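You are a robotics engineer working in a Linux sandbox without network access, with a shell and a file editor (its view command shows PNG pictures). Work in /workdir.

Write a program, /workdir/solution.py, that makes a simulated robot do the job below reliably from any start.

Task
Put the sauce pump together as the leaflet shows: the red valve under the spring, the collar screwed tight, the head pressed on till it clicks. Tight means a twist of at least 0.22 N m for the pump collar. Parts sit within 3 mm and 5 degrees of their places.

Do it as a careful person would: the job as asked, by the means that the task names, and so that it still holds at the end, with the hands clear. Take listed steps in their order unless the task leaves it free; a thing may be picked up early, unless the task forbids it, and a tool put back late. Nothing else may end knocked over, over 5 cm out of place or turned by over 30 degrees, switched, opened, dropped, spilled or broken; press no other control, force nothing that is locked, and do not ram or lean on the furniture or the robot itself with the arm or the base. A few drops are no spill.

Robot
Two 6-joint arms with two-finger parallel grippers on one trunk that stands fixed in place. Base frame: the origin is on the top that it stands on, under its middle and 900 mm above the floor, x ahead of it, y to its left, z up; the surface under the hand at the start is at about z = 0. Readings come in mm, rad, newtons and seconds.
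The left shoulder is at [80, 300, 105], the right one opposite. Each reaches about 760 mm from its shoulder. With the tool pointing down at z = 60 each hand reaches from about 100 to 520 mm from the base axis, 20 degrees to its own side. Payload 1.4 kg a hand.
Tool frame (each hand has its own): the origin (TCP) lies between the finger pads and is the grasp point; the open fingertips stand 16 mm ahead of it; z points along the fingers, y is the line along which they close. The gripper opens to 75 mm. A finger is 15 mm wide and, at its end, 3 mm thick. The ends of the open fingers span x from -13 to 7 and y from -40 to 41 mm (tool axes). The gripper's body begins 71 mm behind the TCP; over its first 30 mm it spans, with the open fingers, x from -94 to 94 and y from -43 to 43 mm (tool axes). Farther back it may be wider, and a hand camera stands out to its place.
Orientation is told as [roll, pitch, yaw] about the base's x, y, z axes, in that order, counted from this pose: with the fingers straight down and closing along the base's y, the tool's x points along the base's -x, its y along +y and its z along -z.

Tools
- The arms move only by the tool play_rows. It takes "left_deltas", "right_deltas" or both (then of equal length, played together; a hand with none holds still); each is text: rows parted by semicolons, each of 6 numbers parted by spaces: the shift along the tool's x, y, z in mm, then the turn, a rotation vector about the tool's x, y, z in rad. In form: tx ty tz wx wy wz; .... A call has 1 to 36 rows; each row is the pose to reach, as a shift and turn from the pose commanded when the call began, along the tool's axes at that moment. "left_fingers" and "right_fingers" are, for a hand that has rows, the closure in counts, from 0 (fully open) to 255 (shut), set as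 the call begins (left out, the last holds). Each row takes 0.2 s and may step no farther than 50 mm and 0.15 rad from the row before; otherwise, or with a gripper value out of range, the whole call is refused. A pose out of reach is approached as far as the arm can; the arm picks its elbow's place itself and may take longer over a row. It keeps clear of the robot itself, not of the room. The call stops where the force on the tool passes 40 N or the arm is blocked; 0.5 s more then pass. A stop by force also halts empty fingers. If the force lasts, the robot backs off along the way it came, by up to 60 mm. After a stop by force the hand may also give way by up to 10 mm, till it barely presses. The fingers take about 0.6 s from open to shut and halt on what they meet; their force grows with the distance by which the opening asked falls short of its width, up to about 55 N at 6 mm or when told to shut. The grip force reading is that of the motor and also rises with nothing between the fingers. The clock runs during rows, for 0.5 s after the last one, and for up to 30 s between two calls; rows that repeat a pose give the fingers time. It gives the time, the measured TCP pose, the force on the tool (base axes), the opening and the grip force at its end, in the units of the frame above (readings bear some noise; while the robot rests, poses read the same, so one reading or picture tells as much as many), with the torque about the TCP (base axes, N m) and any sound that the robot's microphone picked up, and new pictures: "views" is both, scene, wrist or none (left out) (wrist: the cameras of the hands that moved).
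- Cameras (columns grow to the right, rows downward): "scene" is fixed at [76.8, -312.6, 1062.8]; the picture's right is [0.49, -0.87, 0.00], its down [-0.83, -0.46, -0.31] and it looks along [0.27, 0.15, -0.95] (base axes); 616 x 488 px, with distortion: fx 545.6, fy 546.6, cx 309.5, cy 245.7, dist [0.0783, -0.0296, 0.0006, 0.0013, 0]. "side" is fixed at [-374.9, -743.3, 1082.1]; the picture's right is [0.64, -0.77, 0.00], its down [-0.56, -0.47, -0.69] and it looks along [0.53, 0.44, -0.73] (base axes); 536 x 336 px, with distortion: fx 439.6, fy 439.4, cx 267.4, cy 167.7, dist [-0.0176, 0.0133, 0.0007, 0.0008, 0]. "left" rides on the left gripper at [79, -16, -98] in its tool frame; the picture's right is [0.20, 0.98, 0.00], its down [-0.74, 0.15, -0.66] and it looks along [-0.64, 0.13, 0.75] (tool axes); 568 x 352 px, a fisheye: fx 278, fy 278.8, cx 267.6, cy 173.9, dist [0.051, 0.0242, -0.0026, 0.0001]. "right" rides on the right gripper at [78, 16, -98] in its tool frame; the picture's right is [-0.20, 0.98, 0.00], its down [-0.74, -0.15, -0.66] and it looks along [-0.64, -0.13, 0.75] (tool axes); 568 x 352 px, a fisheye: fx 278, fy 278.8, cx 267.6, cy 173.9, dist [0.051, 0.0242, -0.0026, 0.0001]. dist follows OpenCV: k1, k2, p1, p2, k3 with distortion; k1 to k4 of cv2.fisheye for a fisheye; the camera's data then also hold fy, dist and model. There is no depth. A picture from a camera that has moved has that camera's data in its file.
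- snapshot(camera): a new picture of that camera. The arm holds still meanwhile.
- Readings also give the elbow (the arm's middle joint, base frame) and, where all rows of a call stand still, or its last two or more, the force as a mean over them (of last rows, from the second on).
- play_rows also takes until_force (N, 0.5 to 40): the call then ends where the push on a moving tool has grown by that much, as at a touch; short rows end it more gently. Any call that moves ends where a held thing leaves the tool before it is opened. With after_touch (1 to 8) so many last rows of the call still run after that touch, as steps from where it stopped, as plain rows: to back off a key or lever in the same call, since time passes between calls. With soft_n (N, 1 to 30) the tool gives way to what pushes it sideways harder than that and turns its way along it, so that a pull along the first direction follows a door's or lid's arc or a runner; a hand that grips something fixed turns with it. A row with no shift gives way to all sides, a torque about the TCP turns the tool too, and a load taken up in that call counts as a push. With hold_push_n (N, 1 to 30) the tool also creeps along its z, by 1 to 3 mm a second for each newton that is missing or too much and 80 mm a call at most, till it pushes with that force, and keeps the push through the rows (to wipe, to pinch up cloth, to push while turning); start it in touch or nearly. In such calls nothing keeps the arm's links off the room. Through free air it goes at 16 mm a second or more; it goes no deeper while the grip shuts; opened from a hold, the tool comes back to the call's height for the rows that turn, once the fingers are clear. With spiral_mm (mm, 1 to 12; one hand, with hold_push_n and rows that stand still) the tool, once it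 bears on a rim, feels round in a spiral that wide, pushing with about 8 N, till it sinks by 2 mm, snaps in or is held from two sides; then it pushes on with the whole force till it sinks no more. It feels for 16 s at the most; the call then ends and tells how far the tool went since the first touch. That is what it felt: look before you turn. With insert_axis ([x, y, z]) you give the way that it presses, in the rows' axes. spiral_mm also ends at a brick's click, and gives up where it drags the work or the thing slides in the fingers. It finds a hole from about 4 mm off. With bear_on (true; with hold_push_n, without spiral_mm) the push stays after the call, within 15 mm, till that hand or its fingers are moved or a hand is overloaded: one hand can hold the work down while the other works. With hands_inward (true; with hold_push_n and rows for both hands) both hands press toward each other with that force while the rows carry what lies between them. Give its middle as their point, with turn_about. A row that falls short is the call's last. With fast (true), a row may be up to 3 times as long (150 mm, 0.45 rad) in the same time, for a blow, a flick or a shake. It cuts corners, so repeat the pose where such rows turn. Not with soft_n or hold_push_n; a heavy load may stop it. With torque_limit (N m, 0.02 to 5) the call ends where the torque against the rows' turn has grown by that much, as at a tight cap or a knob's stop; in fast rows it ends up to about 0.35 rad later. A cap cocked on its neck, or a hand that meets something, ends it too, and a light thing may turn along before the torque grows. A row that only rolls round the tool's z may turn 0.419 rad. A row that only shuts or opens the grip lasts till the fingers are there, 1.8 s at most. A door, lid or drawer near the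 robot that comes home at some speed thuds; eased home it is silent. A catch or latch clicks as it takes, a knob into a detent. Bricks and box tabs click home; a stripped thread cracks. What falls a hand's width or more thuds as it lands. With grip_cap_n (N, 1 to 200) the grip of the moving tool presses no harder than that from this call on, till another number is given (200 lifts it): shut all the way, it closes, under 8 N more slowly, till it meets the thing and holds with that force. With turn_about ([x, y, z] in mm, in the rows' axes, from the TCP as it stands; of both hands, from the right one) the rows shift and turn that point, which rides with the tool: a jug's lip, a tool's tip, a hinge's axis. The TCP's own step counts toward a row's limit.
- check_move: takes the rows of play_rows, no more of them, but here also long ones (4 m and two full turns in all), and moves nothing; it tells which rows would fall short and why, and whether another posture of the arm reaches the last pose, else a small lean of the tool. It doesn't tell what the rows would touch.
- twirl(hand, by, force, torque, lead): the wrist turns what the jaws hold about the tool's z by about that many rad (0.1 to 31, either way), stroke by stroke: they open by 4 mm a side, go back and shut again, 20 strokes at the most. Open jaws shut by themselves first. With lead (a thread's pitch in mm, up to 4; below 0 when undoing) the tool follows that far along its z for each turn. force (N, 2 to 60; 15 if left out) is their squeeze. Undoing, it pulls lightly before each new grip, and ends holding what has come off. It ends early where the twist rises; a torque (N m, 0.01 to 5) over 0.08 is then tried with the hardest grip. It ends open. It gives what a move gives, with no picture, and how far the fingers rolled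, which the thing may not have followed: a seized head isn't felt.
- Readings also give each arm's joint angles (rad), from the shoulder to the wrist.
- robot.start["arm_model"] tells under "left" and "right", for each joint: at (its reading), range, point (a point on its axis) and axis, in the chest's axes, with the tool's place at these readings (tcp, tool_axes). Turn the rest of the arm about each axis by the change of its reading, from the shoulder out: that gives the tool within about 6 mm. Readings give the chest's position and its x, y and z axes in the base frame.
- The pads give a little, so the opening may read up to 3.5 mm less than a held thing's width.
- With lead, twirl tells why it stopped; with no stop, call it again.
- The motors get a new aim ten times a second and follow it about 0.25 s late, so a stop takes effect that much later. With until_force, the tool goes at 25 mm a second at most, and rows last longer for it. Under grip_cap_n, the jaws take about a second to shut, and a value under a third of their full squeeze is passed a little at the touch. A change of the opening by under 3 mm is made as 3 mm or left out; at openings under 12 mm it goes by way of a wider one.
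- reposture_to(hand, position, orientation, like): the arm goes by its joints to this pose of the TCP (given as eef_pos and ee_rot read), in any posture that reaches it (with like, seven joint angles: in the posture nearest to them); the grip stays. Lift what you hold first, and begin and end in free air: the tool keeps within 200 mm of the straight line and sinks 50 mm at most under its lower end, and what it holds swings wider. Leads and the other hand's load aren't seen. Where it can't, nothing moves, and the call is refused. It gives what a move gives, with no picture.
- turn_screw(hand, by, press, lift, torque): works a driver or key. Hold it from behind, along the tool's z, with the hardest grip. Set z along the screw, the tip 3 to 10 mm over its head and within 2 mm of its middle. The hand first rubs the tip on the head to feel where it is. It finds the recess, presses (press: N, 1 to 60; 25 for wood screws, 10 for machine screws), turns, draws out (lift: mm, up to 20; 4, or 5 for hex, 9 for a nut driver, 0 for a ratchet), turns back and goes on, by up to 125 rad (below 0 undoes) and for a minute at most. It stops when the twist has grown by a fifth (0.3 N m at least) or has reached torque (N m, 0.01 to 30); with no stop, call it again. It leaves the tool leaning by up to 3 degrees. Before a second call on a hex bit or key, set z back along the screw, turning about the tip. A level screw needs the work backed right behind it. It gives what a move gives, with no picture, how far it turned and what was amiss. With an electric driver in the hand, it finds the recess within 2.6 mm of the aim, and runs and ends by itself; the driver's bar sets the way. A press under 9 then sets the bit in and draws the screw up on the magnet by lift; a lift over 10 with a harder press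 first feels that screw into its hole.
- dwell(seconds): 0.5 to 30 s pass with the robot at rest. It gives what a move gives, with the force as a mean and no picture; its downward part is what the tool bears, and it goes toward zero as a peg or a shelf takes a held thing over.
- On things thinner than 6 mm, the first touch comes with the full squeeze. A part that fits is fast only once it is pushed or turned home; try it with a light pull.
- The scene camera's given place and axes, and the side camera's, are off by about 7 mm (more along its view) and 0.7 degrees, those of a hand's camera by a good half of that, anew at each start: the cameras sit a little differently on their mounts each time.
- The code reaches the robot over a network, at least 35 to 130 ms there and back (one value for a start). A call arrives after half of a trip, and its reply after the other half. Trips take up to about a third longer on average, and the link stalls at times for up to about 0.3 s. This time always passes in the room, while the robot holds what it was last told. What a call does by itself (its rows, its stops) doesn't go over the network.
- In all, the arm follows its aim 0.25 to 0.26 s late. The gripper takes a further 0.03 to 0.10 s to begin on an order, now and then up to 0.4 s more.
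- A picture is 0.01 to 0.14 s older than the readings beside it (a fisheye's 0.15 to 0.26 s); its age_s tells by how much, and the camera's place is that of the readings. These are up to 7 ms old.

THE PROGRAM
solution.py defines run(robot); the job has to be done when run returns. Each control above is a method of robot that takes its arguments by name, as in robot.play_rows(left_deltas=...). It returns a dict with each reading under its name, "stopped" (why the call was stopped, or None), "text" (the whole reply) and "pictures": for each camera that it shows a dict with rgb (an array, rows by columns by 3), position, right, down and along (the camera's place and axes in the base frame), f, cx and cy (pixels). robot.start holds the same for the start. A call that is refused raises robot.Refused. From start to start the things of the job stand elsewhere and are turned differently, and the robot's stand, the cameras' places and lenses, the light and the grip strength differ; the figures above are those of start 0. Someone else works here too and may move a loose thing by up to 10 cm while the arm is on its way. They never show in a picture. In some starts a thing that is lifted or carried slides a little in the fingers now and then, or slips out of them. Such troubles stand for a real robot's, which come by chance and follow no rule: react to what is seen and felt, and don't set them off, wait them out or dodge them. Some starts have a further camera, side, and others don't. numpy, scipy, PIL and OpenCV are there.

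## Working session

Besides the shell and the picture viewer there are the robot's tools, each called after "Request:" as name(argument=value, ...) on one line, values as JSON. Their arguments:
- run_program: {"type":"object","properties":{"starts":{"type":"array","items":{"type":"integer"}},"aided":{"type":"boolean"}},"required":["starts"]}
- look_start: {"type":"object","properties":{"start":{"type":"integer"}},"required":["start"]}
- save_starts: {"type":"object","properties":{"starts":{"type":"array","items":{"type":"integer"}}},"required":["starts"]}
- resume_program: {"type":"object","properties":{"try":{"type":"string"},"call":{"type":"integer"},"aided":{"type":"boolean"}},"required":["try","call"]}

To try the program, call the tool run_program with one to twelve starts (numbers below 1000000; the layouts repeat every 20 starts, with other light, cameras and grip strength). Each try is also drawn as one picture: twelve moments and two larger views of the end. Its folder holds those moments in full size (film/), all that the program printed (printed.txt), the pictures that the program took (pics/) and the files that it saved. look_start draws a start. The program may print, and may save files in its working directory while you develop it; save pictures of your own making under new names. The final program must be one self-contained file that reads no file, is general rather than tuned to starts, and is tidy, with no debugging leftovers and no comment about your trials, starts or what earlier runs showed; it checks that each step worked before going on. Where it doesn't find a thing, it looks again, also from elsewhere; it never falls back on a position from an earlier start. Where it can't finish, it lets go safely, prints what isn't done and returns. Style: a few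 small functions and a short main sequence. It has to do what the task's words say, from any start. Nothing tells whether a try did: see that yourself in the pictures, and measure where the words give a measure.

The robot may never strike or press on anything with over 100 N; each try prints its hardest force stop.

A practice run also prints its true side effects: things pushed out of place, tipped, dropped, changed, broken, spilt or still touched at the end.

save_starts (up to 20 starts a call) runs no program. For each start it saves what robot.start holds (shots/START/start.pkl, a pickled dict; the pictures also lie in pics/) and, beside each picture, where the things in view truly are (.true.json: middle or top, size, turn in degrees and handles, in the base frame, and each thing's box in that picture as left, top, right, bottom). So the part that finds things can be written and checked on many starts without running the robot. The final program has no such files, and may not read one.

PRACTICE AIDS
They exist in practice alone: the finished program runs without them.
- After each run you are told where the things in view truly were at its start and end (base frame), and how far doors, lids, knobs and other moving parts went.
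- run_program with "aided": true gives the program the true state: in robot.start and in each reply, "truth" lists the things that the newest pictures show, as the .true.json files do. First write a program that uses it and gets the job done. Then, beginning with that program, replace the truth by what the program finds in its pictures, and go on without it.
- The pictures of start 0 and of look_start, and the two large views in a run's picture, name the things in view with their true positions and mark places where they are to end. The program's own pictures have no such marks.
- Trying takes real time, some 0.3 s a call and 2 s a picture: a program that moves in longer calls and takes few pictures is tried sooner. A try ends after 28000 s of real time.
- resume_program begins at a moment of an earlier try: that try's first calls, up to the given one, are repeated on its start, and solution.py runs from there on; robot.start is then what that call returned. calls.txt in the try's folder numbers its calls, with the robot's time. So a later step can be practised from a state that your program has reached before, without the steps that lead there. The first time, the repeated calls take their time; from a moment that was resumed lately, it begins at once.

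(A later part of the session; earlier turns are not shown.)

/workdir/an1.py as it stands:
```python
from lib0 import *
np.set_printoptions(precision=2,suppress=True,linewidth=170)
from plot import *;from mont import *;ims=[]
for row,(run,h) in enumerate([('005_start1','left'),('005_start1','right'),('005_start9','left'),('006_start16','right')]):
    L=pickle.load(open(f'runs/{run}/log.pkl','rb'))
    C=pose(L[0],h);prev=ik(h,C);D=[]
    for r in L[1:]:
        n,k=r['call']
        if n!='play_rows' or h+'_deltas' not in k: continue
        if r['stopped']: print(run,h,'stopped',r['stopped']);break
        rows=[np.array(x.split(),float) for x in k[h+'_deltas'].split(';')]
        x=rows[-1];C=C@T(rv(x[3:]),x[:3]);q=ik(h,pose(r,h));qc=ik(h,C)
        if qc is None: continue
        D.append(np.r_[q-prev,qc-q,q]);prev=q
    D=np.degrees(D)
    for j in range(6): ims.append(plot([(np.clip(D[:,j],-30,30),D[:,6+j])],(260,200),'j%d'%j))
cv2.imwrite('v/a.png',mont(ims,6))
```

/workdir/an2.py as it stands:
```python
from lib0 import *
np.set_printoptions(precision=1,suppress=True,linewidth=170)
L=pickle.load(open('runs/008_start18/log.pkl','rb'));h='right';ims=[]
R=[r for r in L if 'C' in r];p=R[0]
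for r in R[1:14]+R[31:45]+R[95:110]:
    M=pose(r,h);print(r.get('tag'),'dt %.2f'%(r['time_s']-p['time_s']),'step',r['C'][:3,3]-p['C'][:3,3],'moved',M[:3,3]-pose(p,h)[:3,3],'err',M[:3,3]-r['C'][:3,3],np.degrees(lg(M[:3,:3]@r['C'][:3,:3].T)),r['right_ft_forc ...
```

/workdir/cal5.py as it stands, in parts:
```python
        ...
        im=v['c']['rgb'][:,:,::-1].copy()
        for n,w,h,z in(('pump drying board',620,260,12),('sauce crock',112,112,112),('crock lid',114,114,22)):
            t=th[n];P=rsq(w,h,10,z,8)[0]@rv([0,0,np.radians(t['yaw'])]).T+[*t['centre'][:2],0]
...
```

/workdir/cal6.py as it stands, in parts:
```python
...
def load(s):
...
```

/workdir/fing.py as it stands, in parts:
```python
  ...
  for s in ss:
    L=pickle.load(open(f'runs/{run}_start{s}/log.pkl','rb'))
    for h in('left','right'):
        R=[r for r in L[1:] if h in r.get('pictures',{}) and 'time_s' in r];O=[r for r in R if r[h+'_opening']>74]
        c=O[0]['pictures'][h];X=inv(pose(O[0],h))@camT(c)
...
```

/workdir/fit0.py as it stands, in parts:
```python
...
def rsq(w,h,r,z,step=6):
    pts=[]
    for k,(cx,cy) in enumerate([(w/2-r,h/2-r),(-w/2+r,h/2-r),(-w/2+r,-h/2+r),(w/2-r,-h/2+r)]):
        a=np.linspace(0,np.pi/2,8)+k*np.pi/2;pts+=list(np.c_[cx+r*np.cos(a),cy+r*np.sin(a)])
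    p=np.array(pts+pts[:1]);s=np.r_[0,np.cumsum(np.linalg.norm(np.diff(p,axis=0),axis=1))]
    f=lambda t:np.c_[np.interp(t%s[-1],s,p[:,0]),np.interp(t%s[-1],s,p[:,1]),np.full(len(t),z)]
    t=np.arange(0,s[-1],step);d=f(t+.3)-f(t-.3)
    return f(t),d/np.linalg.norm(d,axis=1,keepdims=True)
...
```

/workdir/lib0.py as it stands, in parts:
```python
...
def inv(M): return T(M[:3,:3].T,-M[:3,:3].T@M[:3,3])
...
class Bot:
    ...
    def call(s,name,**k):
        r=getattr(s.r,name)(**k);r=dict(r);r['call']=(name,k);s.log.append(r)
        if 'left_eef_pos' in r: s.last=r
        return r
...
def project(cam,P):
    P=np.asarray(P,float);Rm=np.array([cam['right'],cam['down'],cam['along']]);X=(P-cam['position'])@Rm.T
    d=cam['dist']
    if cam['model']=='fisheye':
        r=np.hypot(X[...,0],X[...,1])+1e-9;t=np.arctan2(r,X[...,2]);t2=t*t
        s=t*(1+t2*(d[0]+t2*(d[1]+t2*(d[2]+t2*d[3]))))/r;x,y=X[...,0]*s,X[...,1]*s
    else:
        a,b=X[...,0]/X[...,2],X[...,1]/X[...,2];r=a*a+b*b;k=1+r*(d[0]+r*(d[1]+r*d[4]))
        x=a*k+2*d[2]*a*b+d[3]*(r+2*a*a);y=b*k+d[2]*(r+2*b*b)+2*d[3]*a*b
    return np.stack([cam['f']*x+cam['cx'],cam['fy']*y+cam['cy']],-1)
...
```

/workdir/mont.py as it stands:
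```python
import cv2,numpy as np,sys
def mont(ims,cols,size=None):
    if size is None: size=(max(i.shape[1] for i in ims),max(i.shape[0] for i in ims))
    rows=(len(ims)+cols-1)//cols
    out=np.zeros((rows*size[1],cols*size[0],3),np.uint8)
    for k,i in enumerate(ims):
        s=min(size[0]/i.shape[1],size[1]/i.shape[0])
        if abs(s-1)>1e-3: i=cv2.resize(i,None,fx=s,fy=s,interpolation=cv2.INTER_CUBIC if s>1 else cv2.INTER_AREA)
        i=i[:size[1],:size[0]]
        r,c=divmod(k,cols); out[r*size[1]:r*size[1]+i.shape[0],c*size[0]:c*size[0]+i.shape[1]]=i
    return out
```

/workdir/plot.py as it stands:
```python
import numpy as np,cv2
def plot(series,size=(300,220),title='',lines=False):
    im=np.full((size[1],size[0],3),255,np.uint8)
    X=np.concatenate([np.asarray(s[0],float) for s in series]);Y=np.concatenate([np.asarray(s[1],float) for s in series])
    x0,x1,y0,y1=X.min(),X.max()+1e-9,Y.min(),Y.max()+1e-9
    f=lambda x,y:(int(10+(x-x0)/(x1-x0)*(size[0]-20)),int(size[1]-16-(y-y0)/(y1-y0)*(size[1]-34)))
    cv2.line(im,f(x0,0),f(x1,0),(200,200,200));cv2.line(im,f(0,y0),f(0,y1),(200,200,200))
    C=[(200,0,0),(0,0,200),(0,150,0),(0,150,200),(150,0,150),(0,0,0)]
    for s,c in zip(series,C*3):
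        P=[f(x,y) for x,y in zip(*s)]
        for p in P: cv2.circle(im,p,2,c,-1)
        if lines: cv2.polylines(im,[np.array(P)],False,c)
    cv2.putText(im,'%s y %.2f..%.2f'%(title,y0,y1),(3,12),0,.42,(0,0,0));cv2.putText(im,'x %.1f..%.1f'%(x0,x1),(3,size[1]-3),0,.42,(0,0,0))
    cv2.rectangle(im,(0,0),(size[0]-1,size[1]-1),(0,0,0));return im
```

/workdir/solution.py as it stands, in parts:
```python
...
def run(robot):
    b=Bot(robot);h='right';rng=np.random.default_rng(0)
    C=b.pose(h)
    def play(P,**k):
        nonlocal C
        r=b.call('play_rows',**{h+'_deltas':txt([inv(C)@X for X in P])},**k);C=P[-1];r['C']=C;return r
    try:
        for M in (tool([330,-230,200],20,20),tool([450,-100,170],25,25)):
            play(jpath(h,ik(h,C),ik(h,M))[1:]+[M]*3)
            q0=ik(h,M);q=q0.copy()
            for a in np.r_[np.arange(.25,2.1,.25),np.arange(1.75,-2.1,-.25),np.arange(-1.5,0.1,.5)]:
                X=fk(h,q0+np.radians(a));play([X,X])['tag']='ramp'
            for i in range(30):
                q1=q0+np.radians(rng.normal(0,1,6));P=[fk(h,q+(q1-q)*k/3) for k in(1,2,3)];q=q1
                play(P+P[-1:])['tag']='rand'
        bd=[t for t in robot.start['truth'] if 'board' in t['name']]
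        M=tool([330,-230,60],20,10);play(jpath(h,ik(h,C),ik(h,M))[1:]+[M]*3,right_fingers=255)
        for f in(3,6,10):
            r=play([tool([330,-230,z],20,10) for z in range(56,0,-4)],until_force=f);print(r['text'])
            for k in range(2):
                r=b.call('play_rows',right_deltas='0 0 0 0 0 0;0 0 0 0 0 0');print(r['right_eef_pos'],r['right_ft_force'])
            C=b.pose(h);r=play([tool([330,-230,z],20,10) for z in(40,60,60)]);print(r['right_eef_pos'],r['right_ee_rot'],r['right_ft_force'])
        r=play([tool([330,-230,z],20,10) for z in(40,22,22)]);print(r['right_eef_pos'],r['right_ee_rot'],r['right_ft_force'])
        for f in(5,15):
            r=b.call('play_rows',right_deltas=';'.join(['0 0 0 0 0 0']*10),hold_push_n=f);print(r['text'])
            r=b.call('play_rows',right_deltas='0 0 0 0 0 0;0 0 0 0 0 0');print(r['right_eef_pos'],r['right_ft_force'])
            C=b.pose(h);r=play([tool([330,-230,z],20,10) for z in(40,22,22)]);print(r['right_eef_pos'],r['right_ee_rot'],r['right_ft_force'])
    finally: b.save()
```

View /workdir/v/a.png

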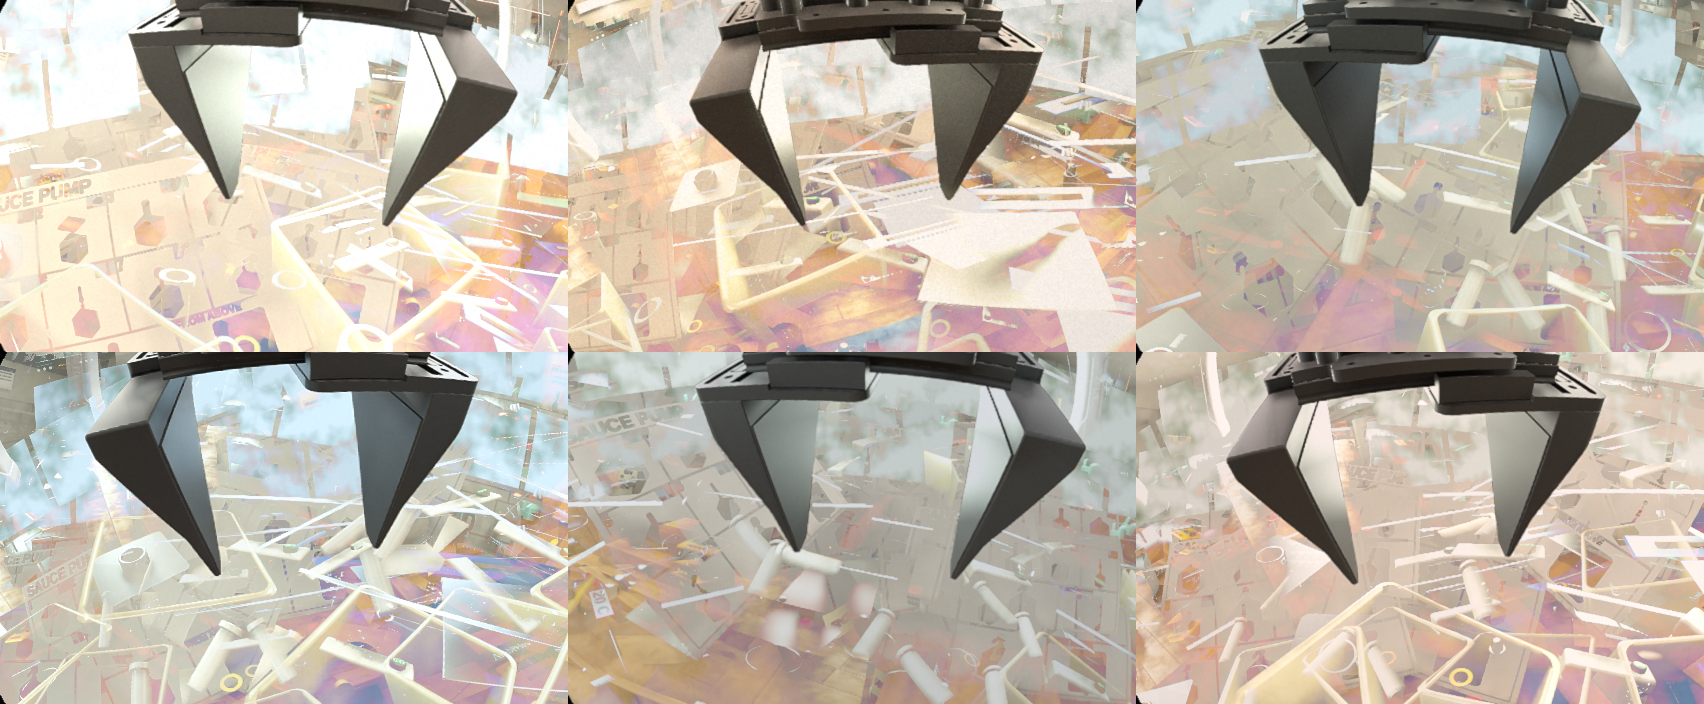

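```bash
mkdir -p /workdir/src /workdir/old && cd /workdir && mv cal*.pkl cal[1-7].py a.txt b.txt fing.py an1.py an2.py old/ && rm old/cal5.pkl old/cal6_*.pkl && cat > src/a_core.py <<'E'
"""Puts the sauce pump together: lid, barrel, valve, spring, plunger, collar, two rings and the head.

Lengths are in mm and angles in rad. A pose is a 4x4 matrix in the base frame; most helpers also take stacks of them.
"""
import itertools
from dataclasses import dataclass, field

import cv2
import numpy as np
from numpy.linalg import inv, norm
from scipy.optimize import least_squares
from scipy.spatial.transform import Rotation

X, Y, Z = np.eye(3)
DEG = np.pi / 180


class Trouble(Exception):
    """A step did not work out."""


# ---------------------------------------------------------------- geometry

def shift(vector):
    vector = np.asarray(vector, float)
    pose = np.tile(np.eye(4), vector.shape[:-1] + (1, 1))
    pose[..., :3, 3] = vector
    return pose


def turn(axis, angle):
    vector = np.asarray(angle, float)[..., None] * axis
    pose = shift(0 * vector)
    pose[..., :3, :3] = Rotation.from_rotvec(vector.reshape(-1, 3)).as_matrix().reshape(vector.shape + (3,))
    return pose


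def from_row(row):
    """The pose for a shift and a rotation vector."""
    return shift(row[..., :3]) @ turn(row[..., 3:], 1.0)


def to_row(pose):
    return np.concatenate([pose[..., :3, 3], Rotation.from_matrix(pose[..., :3, :3]).as_rotvec()], -1)


def place(pose):
    return pose[..., :3, 3]


def yaw(pose):
    return np.arctan2(pose[..., 1, 0], pose[..., 0, 0])


def tilt(pose):
    return np.arccos(np.clip(pose[..., 2, 2], -1, 1))


def apply(pose, points):
    return points @ np.swapaxes(pose[..., :3, :3], -1, -2) + pose[..., None, :3, 3]


def unit(vector):
    return vector / np.maximum(norm(vector, axis=-1, keepdims=True), 1e-9)


def wrap(angle, period=2 * np.pi):
    return (angle + period / 2) % period - period / 2


def grid(*values):
    return [mesh.ravel() for mesh in np.meshgrid(*values, indexing="ij")]


def tool_pose(position, heading, lean, roll=0.0):
    """The fingers point down, swung by lean towards the compass direction heading."""
    return shift(position) @ turn(Z, heading) @ turn(Y, np.pi - lean) @ turn(Z, roll)


# ---------------------------------------------------------------- kinematics

LOWEST = np.array([-2.58, -1.535, 0.035, -1.535, 0.035, -2.059])
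HIGHEST = np.array([2.58, 2.059, 3.054, 1.535, 3.106, 2.059])
BACKLASH = np.array([0.04, 0.03, 0, 0.1, 0.18, 0.18]) * DEG
UPPER_ARM, FOREARM, WRIST, HAND = np.array([[0, 0, 264], [-60, 0, 245], [0, 0, 73.7], [44, 0, 166.5]])


def links(side, joints):
    """Frames of shoulder, elbow, forearm's end, wrist and tool; side is 1 for the left arm and -1 for the right."""
    q = np.moveaxis(joints, -1, 0)
    shoulder = shift([60, 300 * side, 105]) @ turn(Z, -side * q[0]) @ shift(20 * X) @ turn(Y, q[1])
    elbow = shoulder @ shift(UPPER_ARM) @ turn(Y, q[2])
    forearm = elbow @ shift(FOREARM) @ turn(Y, q[3])
    wrist = forearm @ shift(WRIST) @ turn(X, side * (np.pi / 2 - q[4]))
    return shoulder, elbow, forearm, wrist, wrist @ turn(Z, -side * q[5]) @ shift(HAND)


def solve_joints(side, tool):
    """Inverse kinematics; NaN where the arm is too short."""
    wrist = place(tool @ shift(-HAND)) - [60, 300 * side, 105]
    heading = np.arctan2(wrist[..., 1], wrist[..., 0])
    axes = turn(Z, -heading) @ tool
    pitch = np.arctan2(axes[..., 0, 2], axes[..., 2, 2]) % (2 * np.pi)
    out = norm(wrist[..., :2], axis=-1) - 20 - WRIST[2] * np.sin(pitch)
    up = wrist[..., 2] - WRIST[2] * np.cos(pitch)
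    a, b, crank = norm(UPPER_ARM), norm(FOREARM), np.arctan2(FOREARM[0], FOREARM[2])
    cosine = (out ** 2 + up ** 2 - a * a - b * b) / (2 * a * b)
    bend = np.arccos(np.where(abs(cosine) <= 1, cosine, np.nan))
    shoulder = np.arctan2(out, up) - np.arctan2(b * np.sin(bend), a + b * cosine)
    return np.stack([-side * heading, shoulder, bend - crank, pitch - shoulder - bend + crank,
                     np.pi / 2 + side * np.arcsin(np.clip(axes[..., 1, 2], -1, 1)),
                     -side * np.arctan2(axes[..., 1, 0], axes[..., 1, 1])], -1)


# ---------------------------------------------------------------- cameras

def camera_pose(picture):
    pose = shift(picture["position"])
    pose[:3, :3] = Rotation.from_matrix(np.transpose([picture[key] for key in ("right", "down", "along")])).as_matrix()
    return pose


@dataclass(eq=False)
class View:
    """A picture with its camera's pose and the true joints and openings of both arms at that moment."""
    camera: str
    picture: dict
    pose: np.ndarray
    joints: dict
    openings: dict
    maps: dict = field(default_factory=dict)

    def project(self, points, pose=None):
        pose = self.pose if pose is None else pose
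        x, y, z = np.moveaxis((points - place(pose)) @ pose[:3, :3], -1, 0)
        lens = self.picture
        if lens["model"] == "fisheye":
            radius = np.hypot(x, y) + 1e-9
            angle = np.minimum(np.arctan2(radius, z), 1.6)
            scale = angle * np.polyval([*lens["dist"][3::-1], 1], angle ** 2) / radius
            u, v = x * scale, y * scale
        else:
            k1, k2, p1, p2, k3 = lens["dist"]
            x, y = x / np.maximum(z, 1), y / np.maximum(z, 1)
            square = np.minimum(x * x + y * y, 1.5)
            scale = np.polyval([k3, k2, k1, 1], square)
            u = x * scale + 2 * p1 * x * y + p2 * (square + 2 * x * x)
            v = y * scale + 2 * p2 * x * y + p1 * (square + 2 * y * y)
        return np.stack([lens["f"] * u + lens["cx"], lens["fy"] * v + lens["cy"]], -1)

    def rays(self, pixels):
        """Unit directions in the camera's frame."""
        lens = self.picture
        matrix = np.array([[lens["f"], 0, lens["cx"]], [0, lens["fy"], lens["cy"]], [0, 0, 1]])
        undistort = cv2.fisheye.undistortPoints if lens["model"] == "fisheye" else cv2.undistortPoints
        flat = undistort(np.array(pixels, float).reshape(-1, 1, 2), matrix, np.array(lens["dist"], float))[:, 0]
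        return unit(np.c_[flat, np.ones(len(flat))])


def sample(image, pixels):
    """Interpolated values; NaN outside the picture."""
    flat = np.ascontiguousarray(pixels, np.float32).reshape(-1, 2)
    rows = np.resize(flat, (len(flat) // 512 + 1, 512, 2))
    values = cv2.remap(image, rows, None, cv2.INTER_LINEAR, borderValue=[np.nan] * 4)
    return values.reshape(-1, *image.shape[2:])[:len(flat)].reshape(pixels.shape[:-1] + image.shape[2:])


def pixels_across(view, points, outwards, along, pose=None):
    """Pixels of edge points, and the edge's unit normals in the picture on the side that outwards points to."""
    pixels, out, ahead = (view.project(points + 0.2 * step, pose) for step in (0, outwards, along))
    normals = unit(ahead - pixels)[..., ::-1] * [1, -1]
    return pixels, normals * np.where(((out - pixels) * normals).sum(-1, keepdims=True) < 0, -1, 1)


def strongest_step(strength, offsets, spread):
    """For each row of edge strengths: the offset of the best peak near zero, and that peak's height."""
    strength = np.nan_to_num(strength)
    before, here, after = strength[:, :-2], strength[:, 1:-1], strength[:, 2:]
    peaks = np.where((here >= before) & (here > after) & (before != 0) & (after != 0), np.maximum(here, 0), 0)
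    best = np.arange(len(peaks)), (np.sqrt(peaks) * np.exp(-0.5 * (offsets[1:-1] / spread) ** 2)).argmax(1)
    bulge = np.minimum(before[best] - 2 * here[best] + after[best], -1e-9)
    fraction = np.clip(0.5 * (before[best] - after[best]) / bulge, -0.5, 0.5)
    return offsets[1:-1][best[1]] + fraction * (offsets[1] - offsets[0]), peaks[best]


# ---------------------------------------------------------------- arms

class Arm:
    """One arm. Its methods speak of true poses; error holds what calibration found about its readings."""

    def __init__(self, rig, name, side):
        self.rig, self.name, self.side = rig, name, side
        self.error = np.zeros(13)  # joint offsets, camera mount, shoulder sag
        self.slack = np.zeros(6)
        self.read_joints = solve_joints(side, self.read_pose())
        self.mount = inv(self.read_pose()) @ camera_pose(rig.robot.start["pictures"][name])

    def reading(self, key):
        return np.array(self.rig.reply[f"{self.name}_{key}"])

    def read_pose(self):
        roll, pitch, heading = self.reading("ee_rot")
        return shift(self.reading("eef_pos")) @ turn(Z, heading) @ turn(Y, pitch) @ turn(X, roll) @ turn(Y, np.pi)

    def update(self):
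        joints = solve_joints(self.side, self.read_pose())
        self.slack = np.clip(self.slack + joints - self.read_joints, -BACKLASH, BACKLASH)
        self.read_joints = joints

    def offsets(self, joints, error=None):
        error = self.error if error is None else error
        sag = (error[12] + 0.004) * (np.sin(joints[..., 1:2]) - 0.3)
        return error[:6] + sag * np.eye(6)[1]

    def joints(self):
        return self.read_joints - self.slack + self.offsets(self.read_joints)

    def pose(self):
        return links(self.side, self.joints())[-1]

    def opening(self):
        return float(self.reading("opening"))

    def camera(self, tool):
        return tool @ self.mount @ from_row(self.error[6:12])

    def room(self, joints):
        """How far these true joints are from the nearest limit."""
        read = joints - self.offsets(joints)
        return np.nan_to_num(np.minimum(read - LOWEST, HIGHEST - read).min(-1), nan=-9)

    def rows(self, path):
        """Text rows that lead through these true joints."""
        read = links(self.side, path - self.offsets(path) + self.slack)[-1]
        return ";".join(" ".join(f"{value:.4f}" for value in row) for row in to_row(inv(self.read_pose()) @ read))

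    def play(self, path, opening=None, **options):
        options[self.name + "_deltas"] = self.rows(np.asarray(path))
        if opening is not None:
            options[self.name + "_fingers"] = int(round(255 * (1 - opening / 75)))
        return self.rig.call("play_rows", **options)

    def between(self, start, end, step=40.0):
        """Evenly spaced joints after start, up to end, close enough to be rows."""
        tools = links(self.side, np.linspace(start, end, 9))[-1]
        moves = to_row(inv(tools[:-1]) @ tools[1:])
        count = 8 * max(norm(moves[:, :3], axis=1).max() / step, norm(moves[:, 3:], axis=1).max() / 0.12)
        return np.linspace(start, end, int(count) + 2)[1:]

    def swing(self, *waypoints, **options):
        """Goes through these joints."""
        corners = [self.joints(), *waypoints]
        path = np.vstack([self.between(a, b) for a, b in zip(corners, corners[1:])] + [corners[-1]])
        for begin in range(0, len(path), 36):
            reply = self.play(path[begin:begin + 36], **options)
            if reply["stopped"]:
                raise Trouble(f"the {self.name} arm was stopped on its way: {reply['stopped']}")

    def line(self, goal, step=15.0):
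        """Joints along the straight way to a tool pose."""
        start = self.pose()
        move = to_row(inv(start) @ goal)
        count = min(35, int(max(norm(move[:3]) / step, norm(move[3:]) / 0.1)) + 1)
        path = solve_joints(self.side, start @ from_row(np.linspace(0, 1, count + 1)[1:, None] * move))
        if np.isnan(path).any():
            raise Trouble(f"a place is out of the {self.name} arm's reach")
        return path

    def slide(self, goal, step=15.0, **options):
        return self.play(self.line(goal, step), **options)

    def grip(self, opening, **options):
        return self.play([self.joints()] * 4, opening, **options)


class Rig:
    """The robot with its newest readings."""

    def __init__(self, robot):
        self.robot, self.reply = robot, robot.start
        self.arms = {"left": Arm(self, "left", 1), "right": Arm(self, "right", -1)}
        self.scene_error = np.zeros(6)

    def call(self, control, **options):
        try:
            self.reply = getattr(self.robot, control)(**options)
        except self.robot.Refused as refusal:
            raise Trouble(f"{control} was refused: {refusal}") from refusal
        for arm in self.arms.values():
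            arm.update()
        return self.reply

    def look(self, camera):
        picture = self.robot.snapshot(camera=camera)["pictures"][camera]
        if camera in self.arms:
            pose = self.arms[camera].camera(self.arms[camera].pose())
        else:
            pose = camera_pose(picture) @ from_row(self.scene_error)
        return View(camera, picture, pose, {name: arm.joints() for name, arm in self.arms.items()},
                    {name: arm.opening() for name, arm in self.arms.items()})

    def other(self, arm):
        return self.arms["right" if arm.name == "left" else "left"]
E
cat > src/b_calib.py <<'E'
# ---------------------------------------------------------------- calibration

# Looks over the top for the left arm, mirrored for the right: x, y, z, then heading, lean and roll in degrees.
LOOKS = [(250, 280, 230, 0, 35, 0), (370, 330, 200, -35, 30, 0), (380, 120, 250, -10, 40, 25),
         (260, 60, 170, -60, 15, 0), (330, -60, 190, -30, 35, -25), (270, 170, 220, 10, 50, 0),
         (340, 180, 160, -55, 25, 30), (300, 40, 240, -10, 35, -30)]
# Straight edges of a finger in the tool's frame, y counted from its inner face: start, end, outward direction.
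FINGER_EDGES = np.array([[(5.94, 2.6, 14.53), (6.57, 6.93, -12.85), Y], [(6.57, 6.93, -12.85), (7.23, 16.75, -38), Y],
                         [(5.94, 0, 14.53), (5.94, 2.6, 14.53), Z], [(-6.11, 0, 14.53), (-18.63, 0, 0.53), -Y],
                         [(-18.63, 0, 0.53), (-57.09, 2.13, -45), -Y]])
ARM_SPREAD = np.array([0.02, 0.02, 0.02, 0.04, 0.04, 0.04, 2.5, 2.5, 3.5, 0.004, 0.004, 0.004, 0.004])
SCENE_SPREAD = np.array([7, 7, 12, 0.01, 0.01, 0.01])


def finger_edge_errors(arm, views):
    """Finds the open fingers in an arm's pictures; returns their pixel errors as a function of the mount's error."""
    grey = np.quantile([view.picture["rgb"].mean(2) for view in views], 0.7, axis=0)
    image = cv2.GaussianBlur(np.minimum(grey / 255, 0.7) ** 2.2, (0, 0), 0.7).astype(np.float32)
    edges = [(start + share * (end - start) + views[0].openings[arm.name] / 2 * Y, outwards, unit(end - start))
             for start, end, outwards in FINGER_EDGES for share in np.linspace(0.15, 0.85, 2 + int(norm(end - start) / 4))]
    points, outwards, along = np.moveaxis(np.concatenate([edges, np.array(edges) * [1, -1, 1]]), 1, 0)
    mount_error = np.zeros(6)
    for spread in (12, 8, 5, 3, 2, 1.5):
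        pixels, normals = pixels_across(views[0], points, outwards, along, arm.mount @ from_row(mount_error))
        offsets = np.arange(-2.5 * spread - 1, 2.5 * spread + 1.1, 0.5)
        profiles = sample(image, pixels[:, None] + offsets[:, None] * normals[:, None])
        found, strength = strongest_step(np.gradient(profiles, axis=1), offsets, spread)
        weights = np.minimum(strength / 0.01, 1) / spread

        def errors(error, pixels=pixels, normals=normals, found=found, weights=weights):
            moved = views[0].project(points, arm.mount @ from_row(error)) - pixels
            return weights * ((moved * normals).sum(1) - found)

        mount_error = least_squares(lambda error: np.r_[errors(error), 0.3 * error / ARM_SPREAD[6:12]], mount_error,
                                    loss="soft_l1", f_scale=0.3, x_scale=ARM_SPREAD[6:12]).x
    kept = abs(errors(mount_error)) < 0.6
    return lambda error: 3 * errors(error)[kept]


def match_features(views):
    """Indices of two views and the two rays, for each feature that both of them show."""
    sift, features, matches = cv2.SIFT_create(contrastThreshold=0.015), [], []
    for view in views:
        brightest = np.max([other.picture["rgb"].mean(2) for other in views if other.camera == view.camera], axis=0)
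        beside_fingers = cv2.erode((brightest > 110).astype(np.uint8), np.ones((11, 11)))
        grey = cv2.cvtColor(view.picture["rgb"], cv2.COLOR_RGB2GRAY)
        spots, codes = sift.detectAndCompute(grey, None if view.camera == "scene" else beside_fingers)
        features.append((view.rays(cv2.KeyPoint_convert(spots) - 0.25), np.sqrt(codes / codes.sum(1, keepdims=True))))
    for i, j in itertools.combinations(range(len(views)), 2):
        distance = 1 - features[i][1] @ features[j][1].T
        partner, nearest = distance.argmin(1), np.partition(distance, 1, axis=1)
        clear = (nearest[:, 0] < 0.6 * nearest[:, 1]) & (distance.argmin(0)[partner] == np.arange(len(partner)))
        matches += [(i, j, features[i][0][k], features[j][0][partner[k]]) for k in np.nonzero(clear)[0]]
    return [np.array(column) for column in zip(*matches)]


def ray_errors(cameras, matches):
    """For each match: by how many pixels its rays miss each other, how high they meet, and how sure that height is."""
    first, second, u, v = matches
    u, v = np.einsum("nab,nb->na", cameras[first, :3, :3], u), np.einsum("nab,nb->na", cameras[second, :3, :3], v)
    base = place(cameras[second]) - place(cameras[first])
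    a, b, across = np.cross(base, u), np.cross(base, v), np.cross(u, v)
    miss = 278 * (a * v).sum(1) / np.sqrt((a * a).sum(1) + (b * b).sum(1))
    reach = (b * across).sum(1) / ((across ** 2).sum(1) + 1e-12)
    return miss, cameras[first, 2, 3] + reach * u[:, 2], abs(reach) / 278 / (norm(across, axis=1) + 1e-6)


def calibrate(rig, views):
    """Finds the errors of joints and cameras that make all pictures agree, and corrects the views."""
    spread = np.r_[ARM_SPREAD, ARM_SPREAD, SCENE_SPREAD]
    slots = {"left": slice(0, 13), "right": slice(13, 26), "scene": slice(26, 32)}
    groups = {name: [view for view in views if view.camera == name] for name in slots}
    ordered = sum(groups.values(), [])
    fingers = {name: finger_edge_errors(arm, groups[name]) for name, arm in rig.arms.items()}
    matches = match_features(ordered)

    def true_joints(arm, some, errors):
        joints = np.array([view.joints[arm.name] for view in some])
        return joints + arm.offsets(joints, errors[slots[arm.name]]) - arm.offsets(joints)

    def cameras(errors):
        hands = [links(arm.side, true_joints(arm, groups[name], errors))[-1] @ arm.mount
                 @ from_row(errors[slots[name]][6:12]) for name, arm in rig.arms.items()]
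        return np.concatenate(hands + [[view.pose @ from_row(errors[slots["scene"]]) for view in groups["scene"]]])

    def residuals(scaled, miss_weights, height_weights):
        miss, height, _ = ray_errors(cameras(scaled * spread), matches)
        mounts = [fingers[name]((scaled * spread)[slots[name]][6:12]) for name in rig.arms]
        return np.concatenate([miss_weights * miss, (height_weights * height)[height_weights > 0], *mounts, scaled])

    scaled = np.zeros(len(spread))
    for tolerance in (15, 8, 4, 2, 1, 0.7, 0.6):
        miss, height, doubt = ray_errors(cameras(scaled * spread), matches)
        trust = 0.25 / (1 + (miss / tolerance) ** 2) / max(1, tolerance)
        on_top = (tolerance <= 1) & (doubt < 3) & (abs(height) < 6)
        scaled = least_squares(residuals, scaled, max_nfev=5,
                               args=(trust, on_top * trust / (1 + doubt) / (1 + (height / 3) ** 2))).x
    errors = scaled * spread
    for view, pose in zip(ordered, cameras(errors)):
        view.pose, view.joints = pose, {name: true_joints(arm, [view], errors)[0] for name, arm in rig.arms.items()}
    for name, arm in rig.arms.items():
        arm.error = errors[slots[name]]
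    rig.scene_error = errors[slots["scene"]]
E
cat > dev.py <<'E'
# development helpers: loads src modules into one namespace
import glob,pickle,os,sys,time
import numpy as np
np.set_printoptions(precision=2,suppress=True,linewidth=170)
for _f in sorted(glob.glob('/workdir/src/*.py')):
    exec(compile(open(_f).read(),_f,'exec'),globals())
from mont import mont
class Fake:
    class Refused(Exception): pass
    def __init__(s,start): s.start=start
    def snapshot(s,camera): return s.next
def replay(L,pick=lambda r:True):
    f=Fake(L[0]);rig=Rig(f);V=[]
    for r in L[1:]:
        if 'left_eef_pos' in r:
            rig.reply=r
            for a in rig.arms.values(): a.update()
        for k in r.get('pictures',{}):
            if k!='side' and pick(r): f.next=r;v=rig.look(k);v.tag=r.get('tag');v.truth=r.get('truth');V.append(v)
    return rig,V
E
cat > t_cal.py <<'E'
from dev import *
from plot import plot
from fit0 import rsq
ims=[];hs=[]
for run,s in [('006',2),('006',9),('006',16),('006',19)]:
    L=pickle.load(open(f'runs/{run}_start{s}/log.pkl','rb'))
    rig,V=replay(L,lambda r:r.get('tag')=='cal' or 'scene' in r['pictures'])
    t=time.process_time();calibrate(rig,V);print(s,'t %.1f'%(time.process_time()-t))
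    for a in rig.arms.values(): print('  ',a.error[:6]/DEG,a.error[6:9],a.error[9:]/DEG)
    m=match_features(V);miss,h,d=ray_errors(np.array([v.pose for v in V]),m);ok=(abs(miss)<1.2)&(d<3)&(abs(h)<25)
    print('  miss',np.median(abs(miss)),(abs(miss)<1.2).sum(),ok.sum());c,e=np.histogram(h[ok],np.arange(-10,25,.5));hs.append(plot([(e[1:]-.25,c)],(568,200),lines=True))
    th={t['name']:t for r in L for t in r['truth']}
    for v in [V[0],V[4],V[12]]:
        im=v.picture['rgb'][:,:,::-1].copy()
        for n,w,h,z in(('pump drying board',620,260,12),('sauce crock',112,112,112),('crock lid',114,114,22)):
            t=th[n];P=apply(shift([*t['centre'][:2],0])@turn(Z,t['yaw']*DEG),rsq(w,h,10,z,8)[0])
            for u in v.project(P):
                if np.abs(u).max()<2000: cv2.circle(im,tuple(int(round(x)) for x in u),1,(0,255,0),-1)
        ims.append(im[::-1,::-1].copy())
cv2.imwrite('v/a.png',np.vstack([mont(ims,3,(568,352)),mont(hs[:3],3)]))
E
python t_cal.py
```

```text
2 t 13.6
   [-0.92  0.5   1.1  -1.53 -2.04 -1.22] [ 3.12 -0.03  3.88] [ 0.04  0.11 -0.19  0.21]
   [-2.37  1.67  0.25  2.28 -3.89  0.31] [ 0.53 -1.02  3.47] [0.22 0.2  0.03 0.2 ]
  miss 0.8780245641471308 7572 262
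9 t 11.8
   [ 0.13  0.84  0.73  1.14  2.2  -5.22] [ 0.61  2.57 -0.52] [ 0.12 -0.03 -0.13 -0.08]
   [ 1.08  1.13 -0.13  0.34  2.13 -1.5 ] [-0.29 -2.06  4.9 ] [-0.31 -0.04  0.14 -0.12]
  miss 0.6785563549092732 8968 185
16 t 15.2
   [-0.53  0.76  0.68  0.9  -2.15 -0.1 ] [2.54 0.17 2.53] [0.07 0.28 0.05 0.05]
   [-0.88  0.91  0.71  2.27  0.16  1.77] [-2.2   1.21 -0.83] [-0.06 -0.07  0.48  0.04]
  miss 0.5221653077329977 10927 284
19 t 12.8
   [-0.34  0.34  0.6   0.21 -0.05 -0.71] [ 4.07 -0.82  4.97] [ 0.    0.4  -0.17  0.04]
   [ 0.01  0.73  0.27 -0.66 -0.05 -1.98] [ 3.62  1.48 -0.56] [-0.35  0.12 -0.13  0.07]
  miss 0.6576995483755945 8465 202
```

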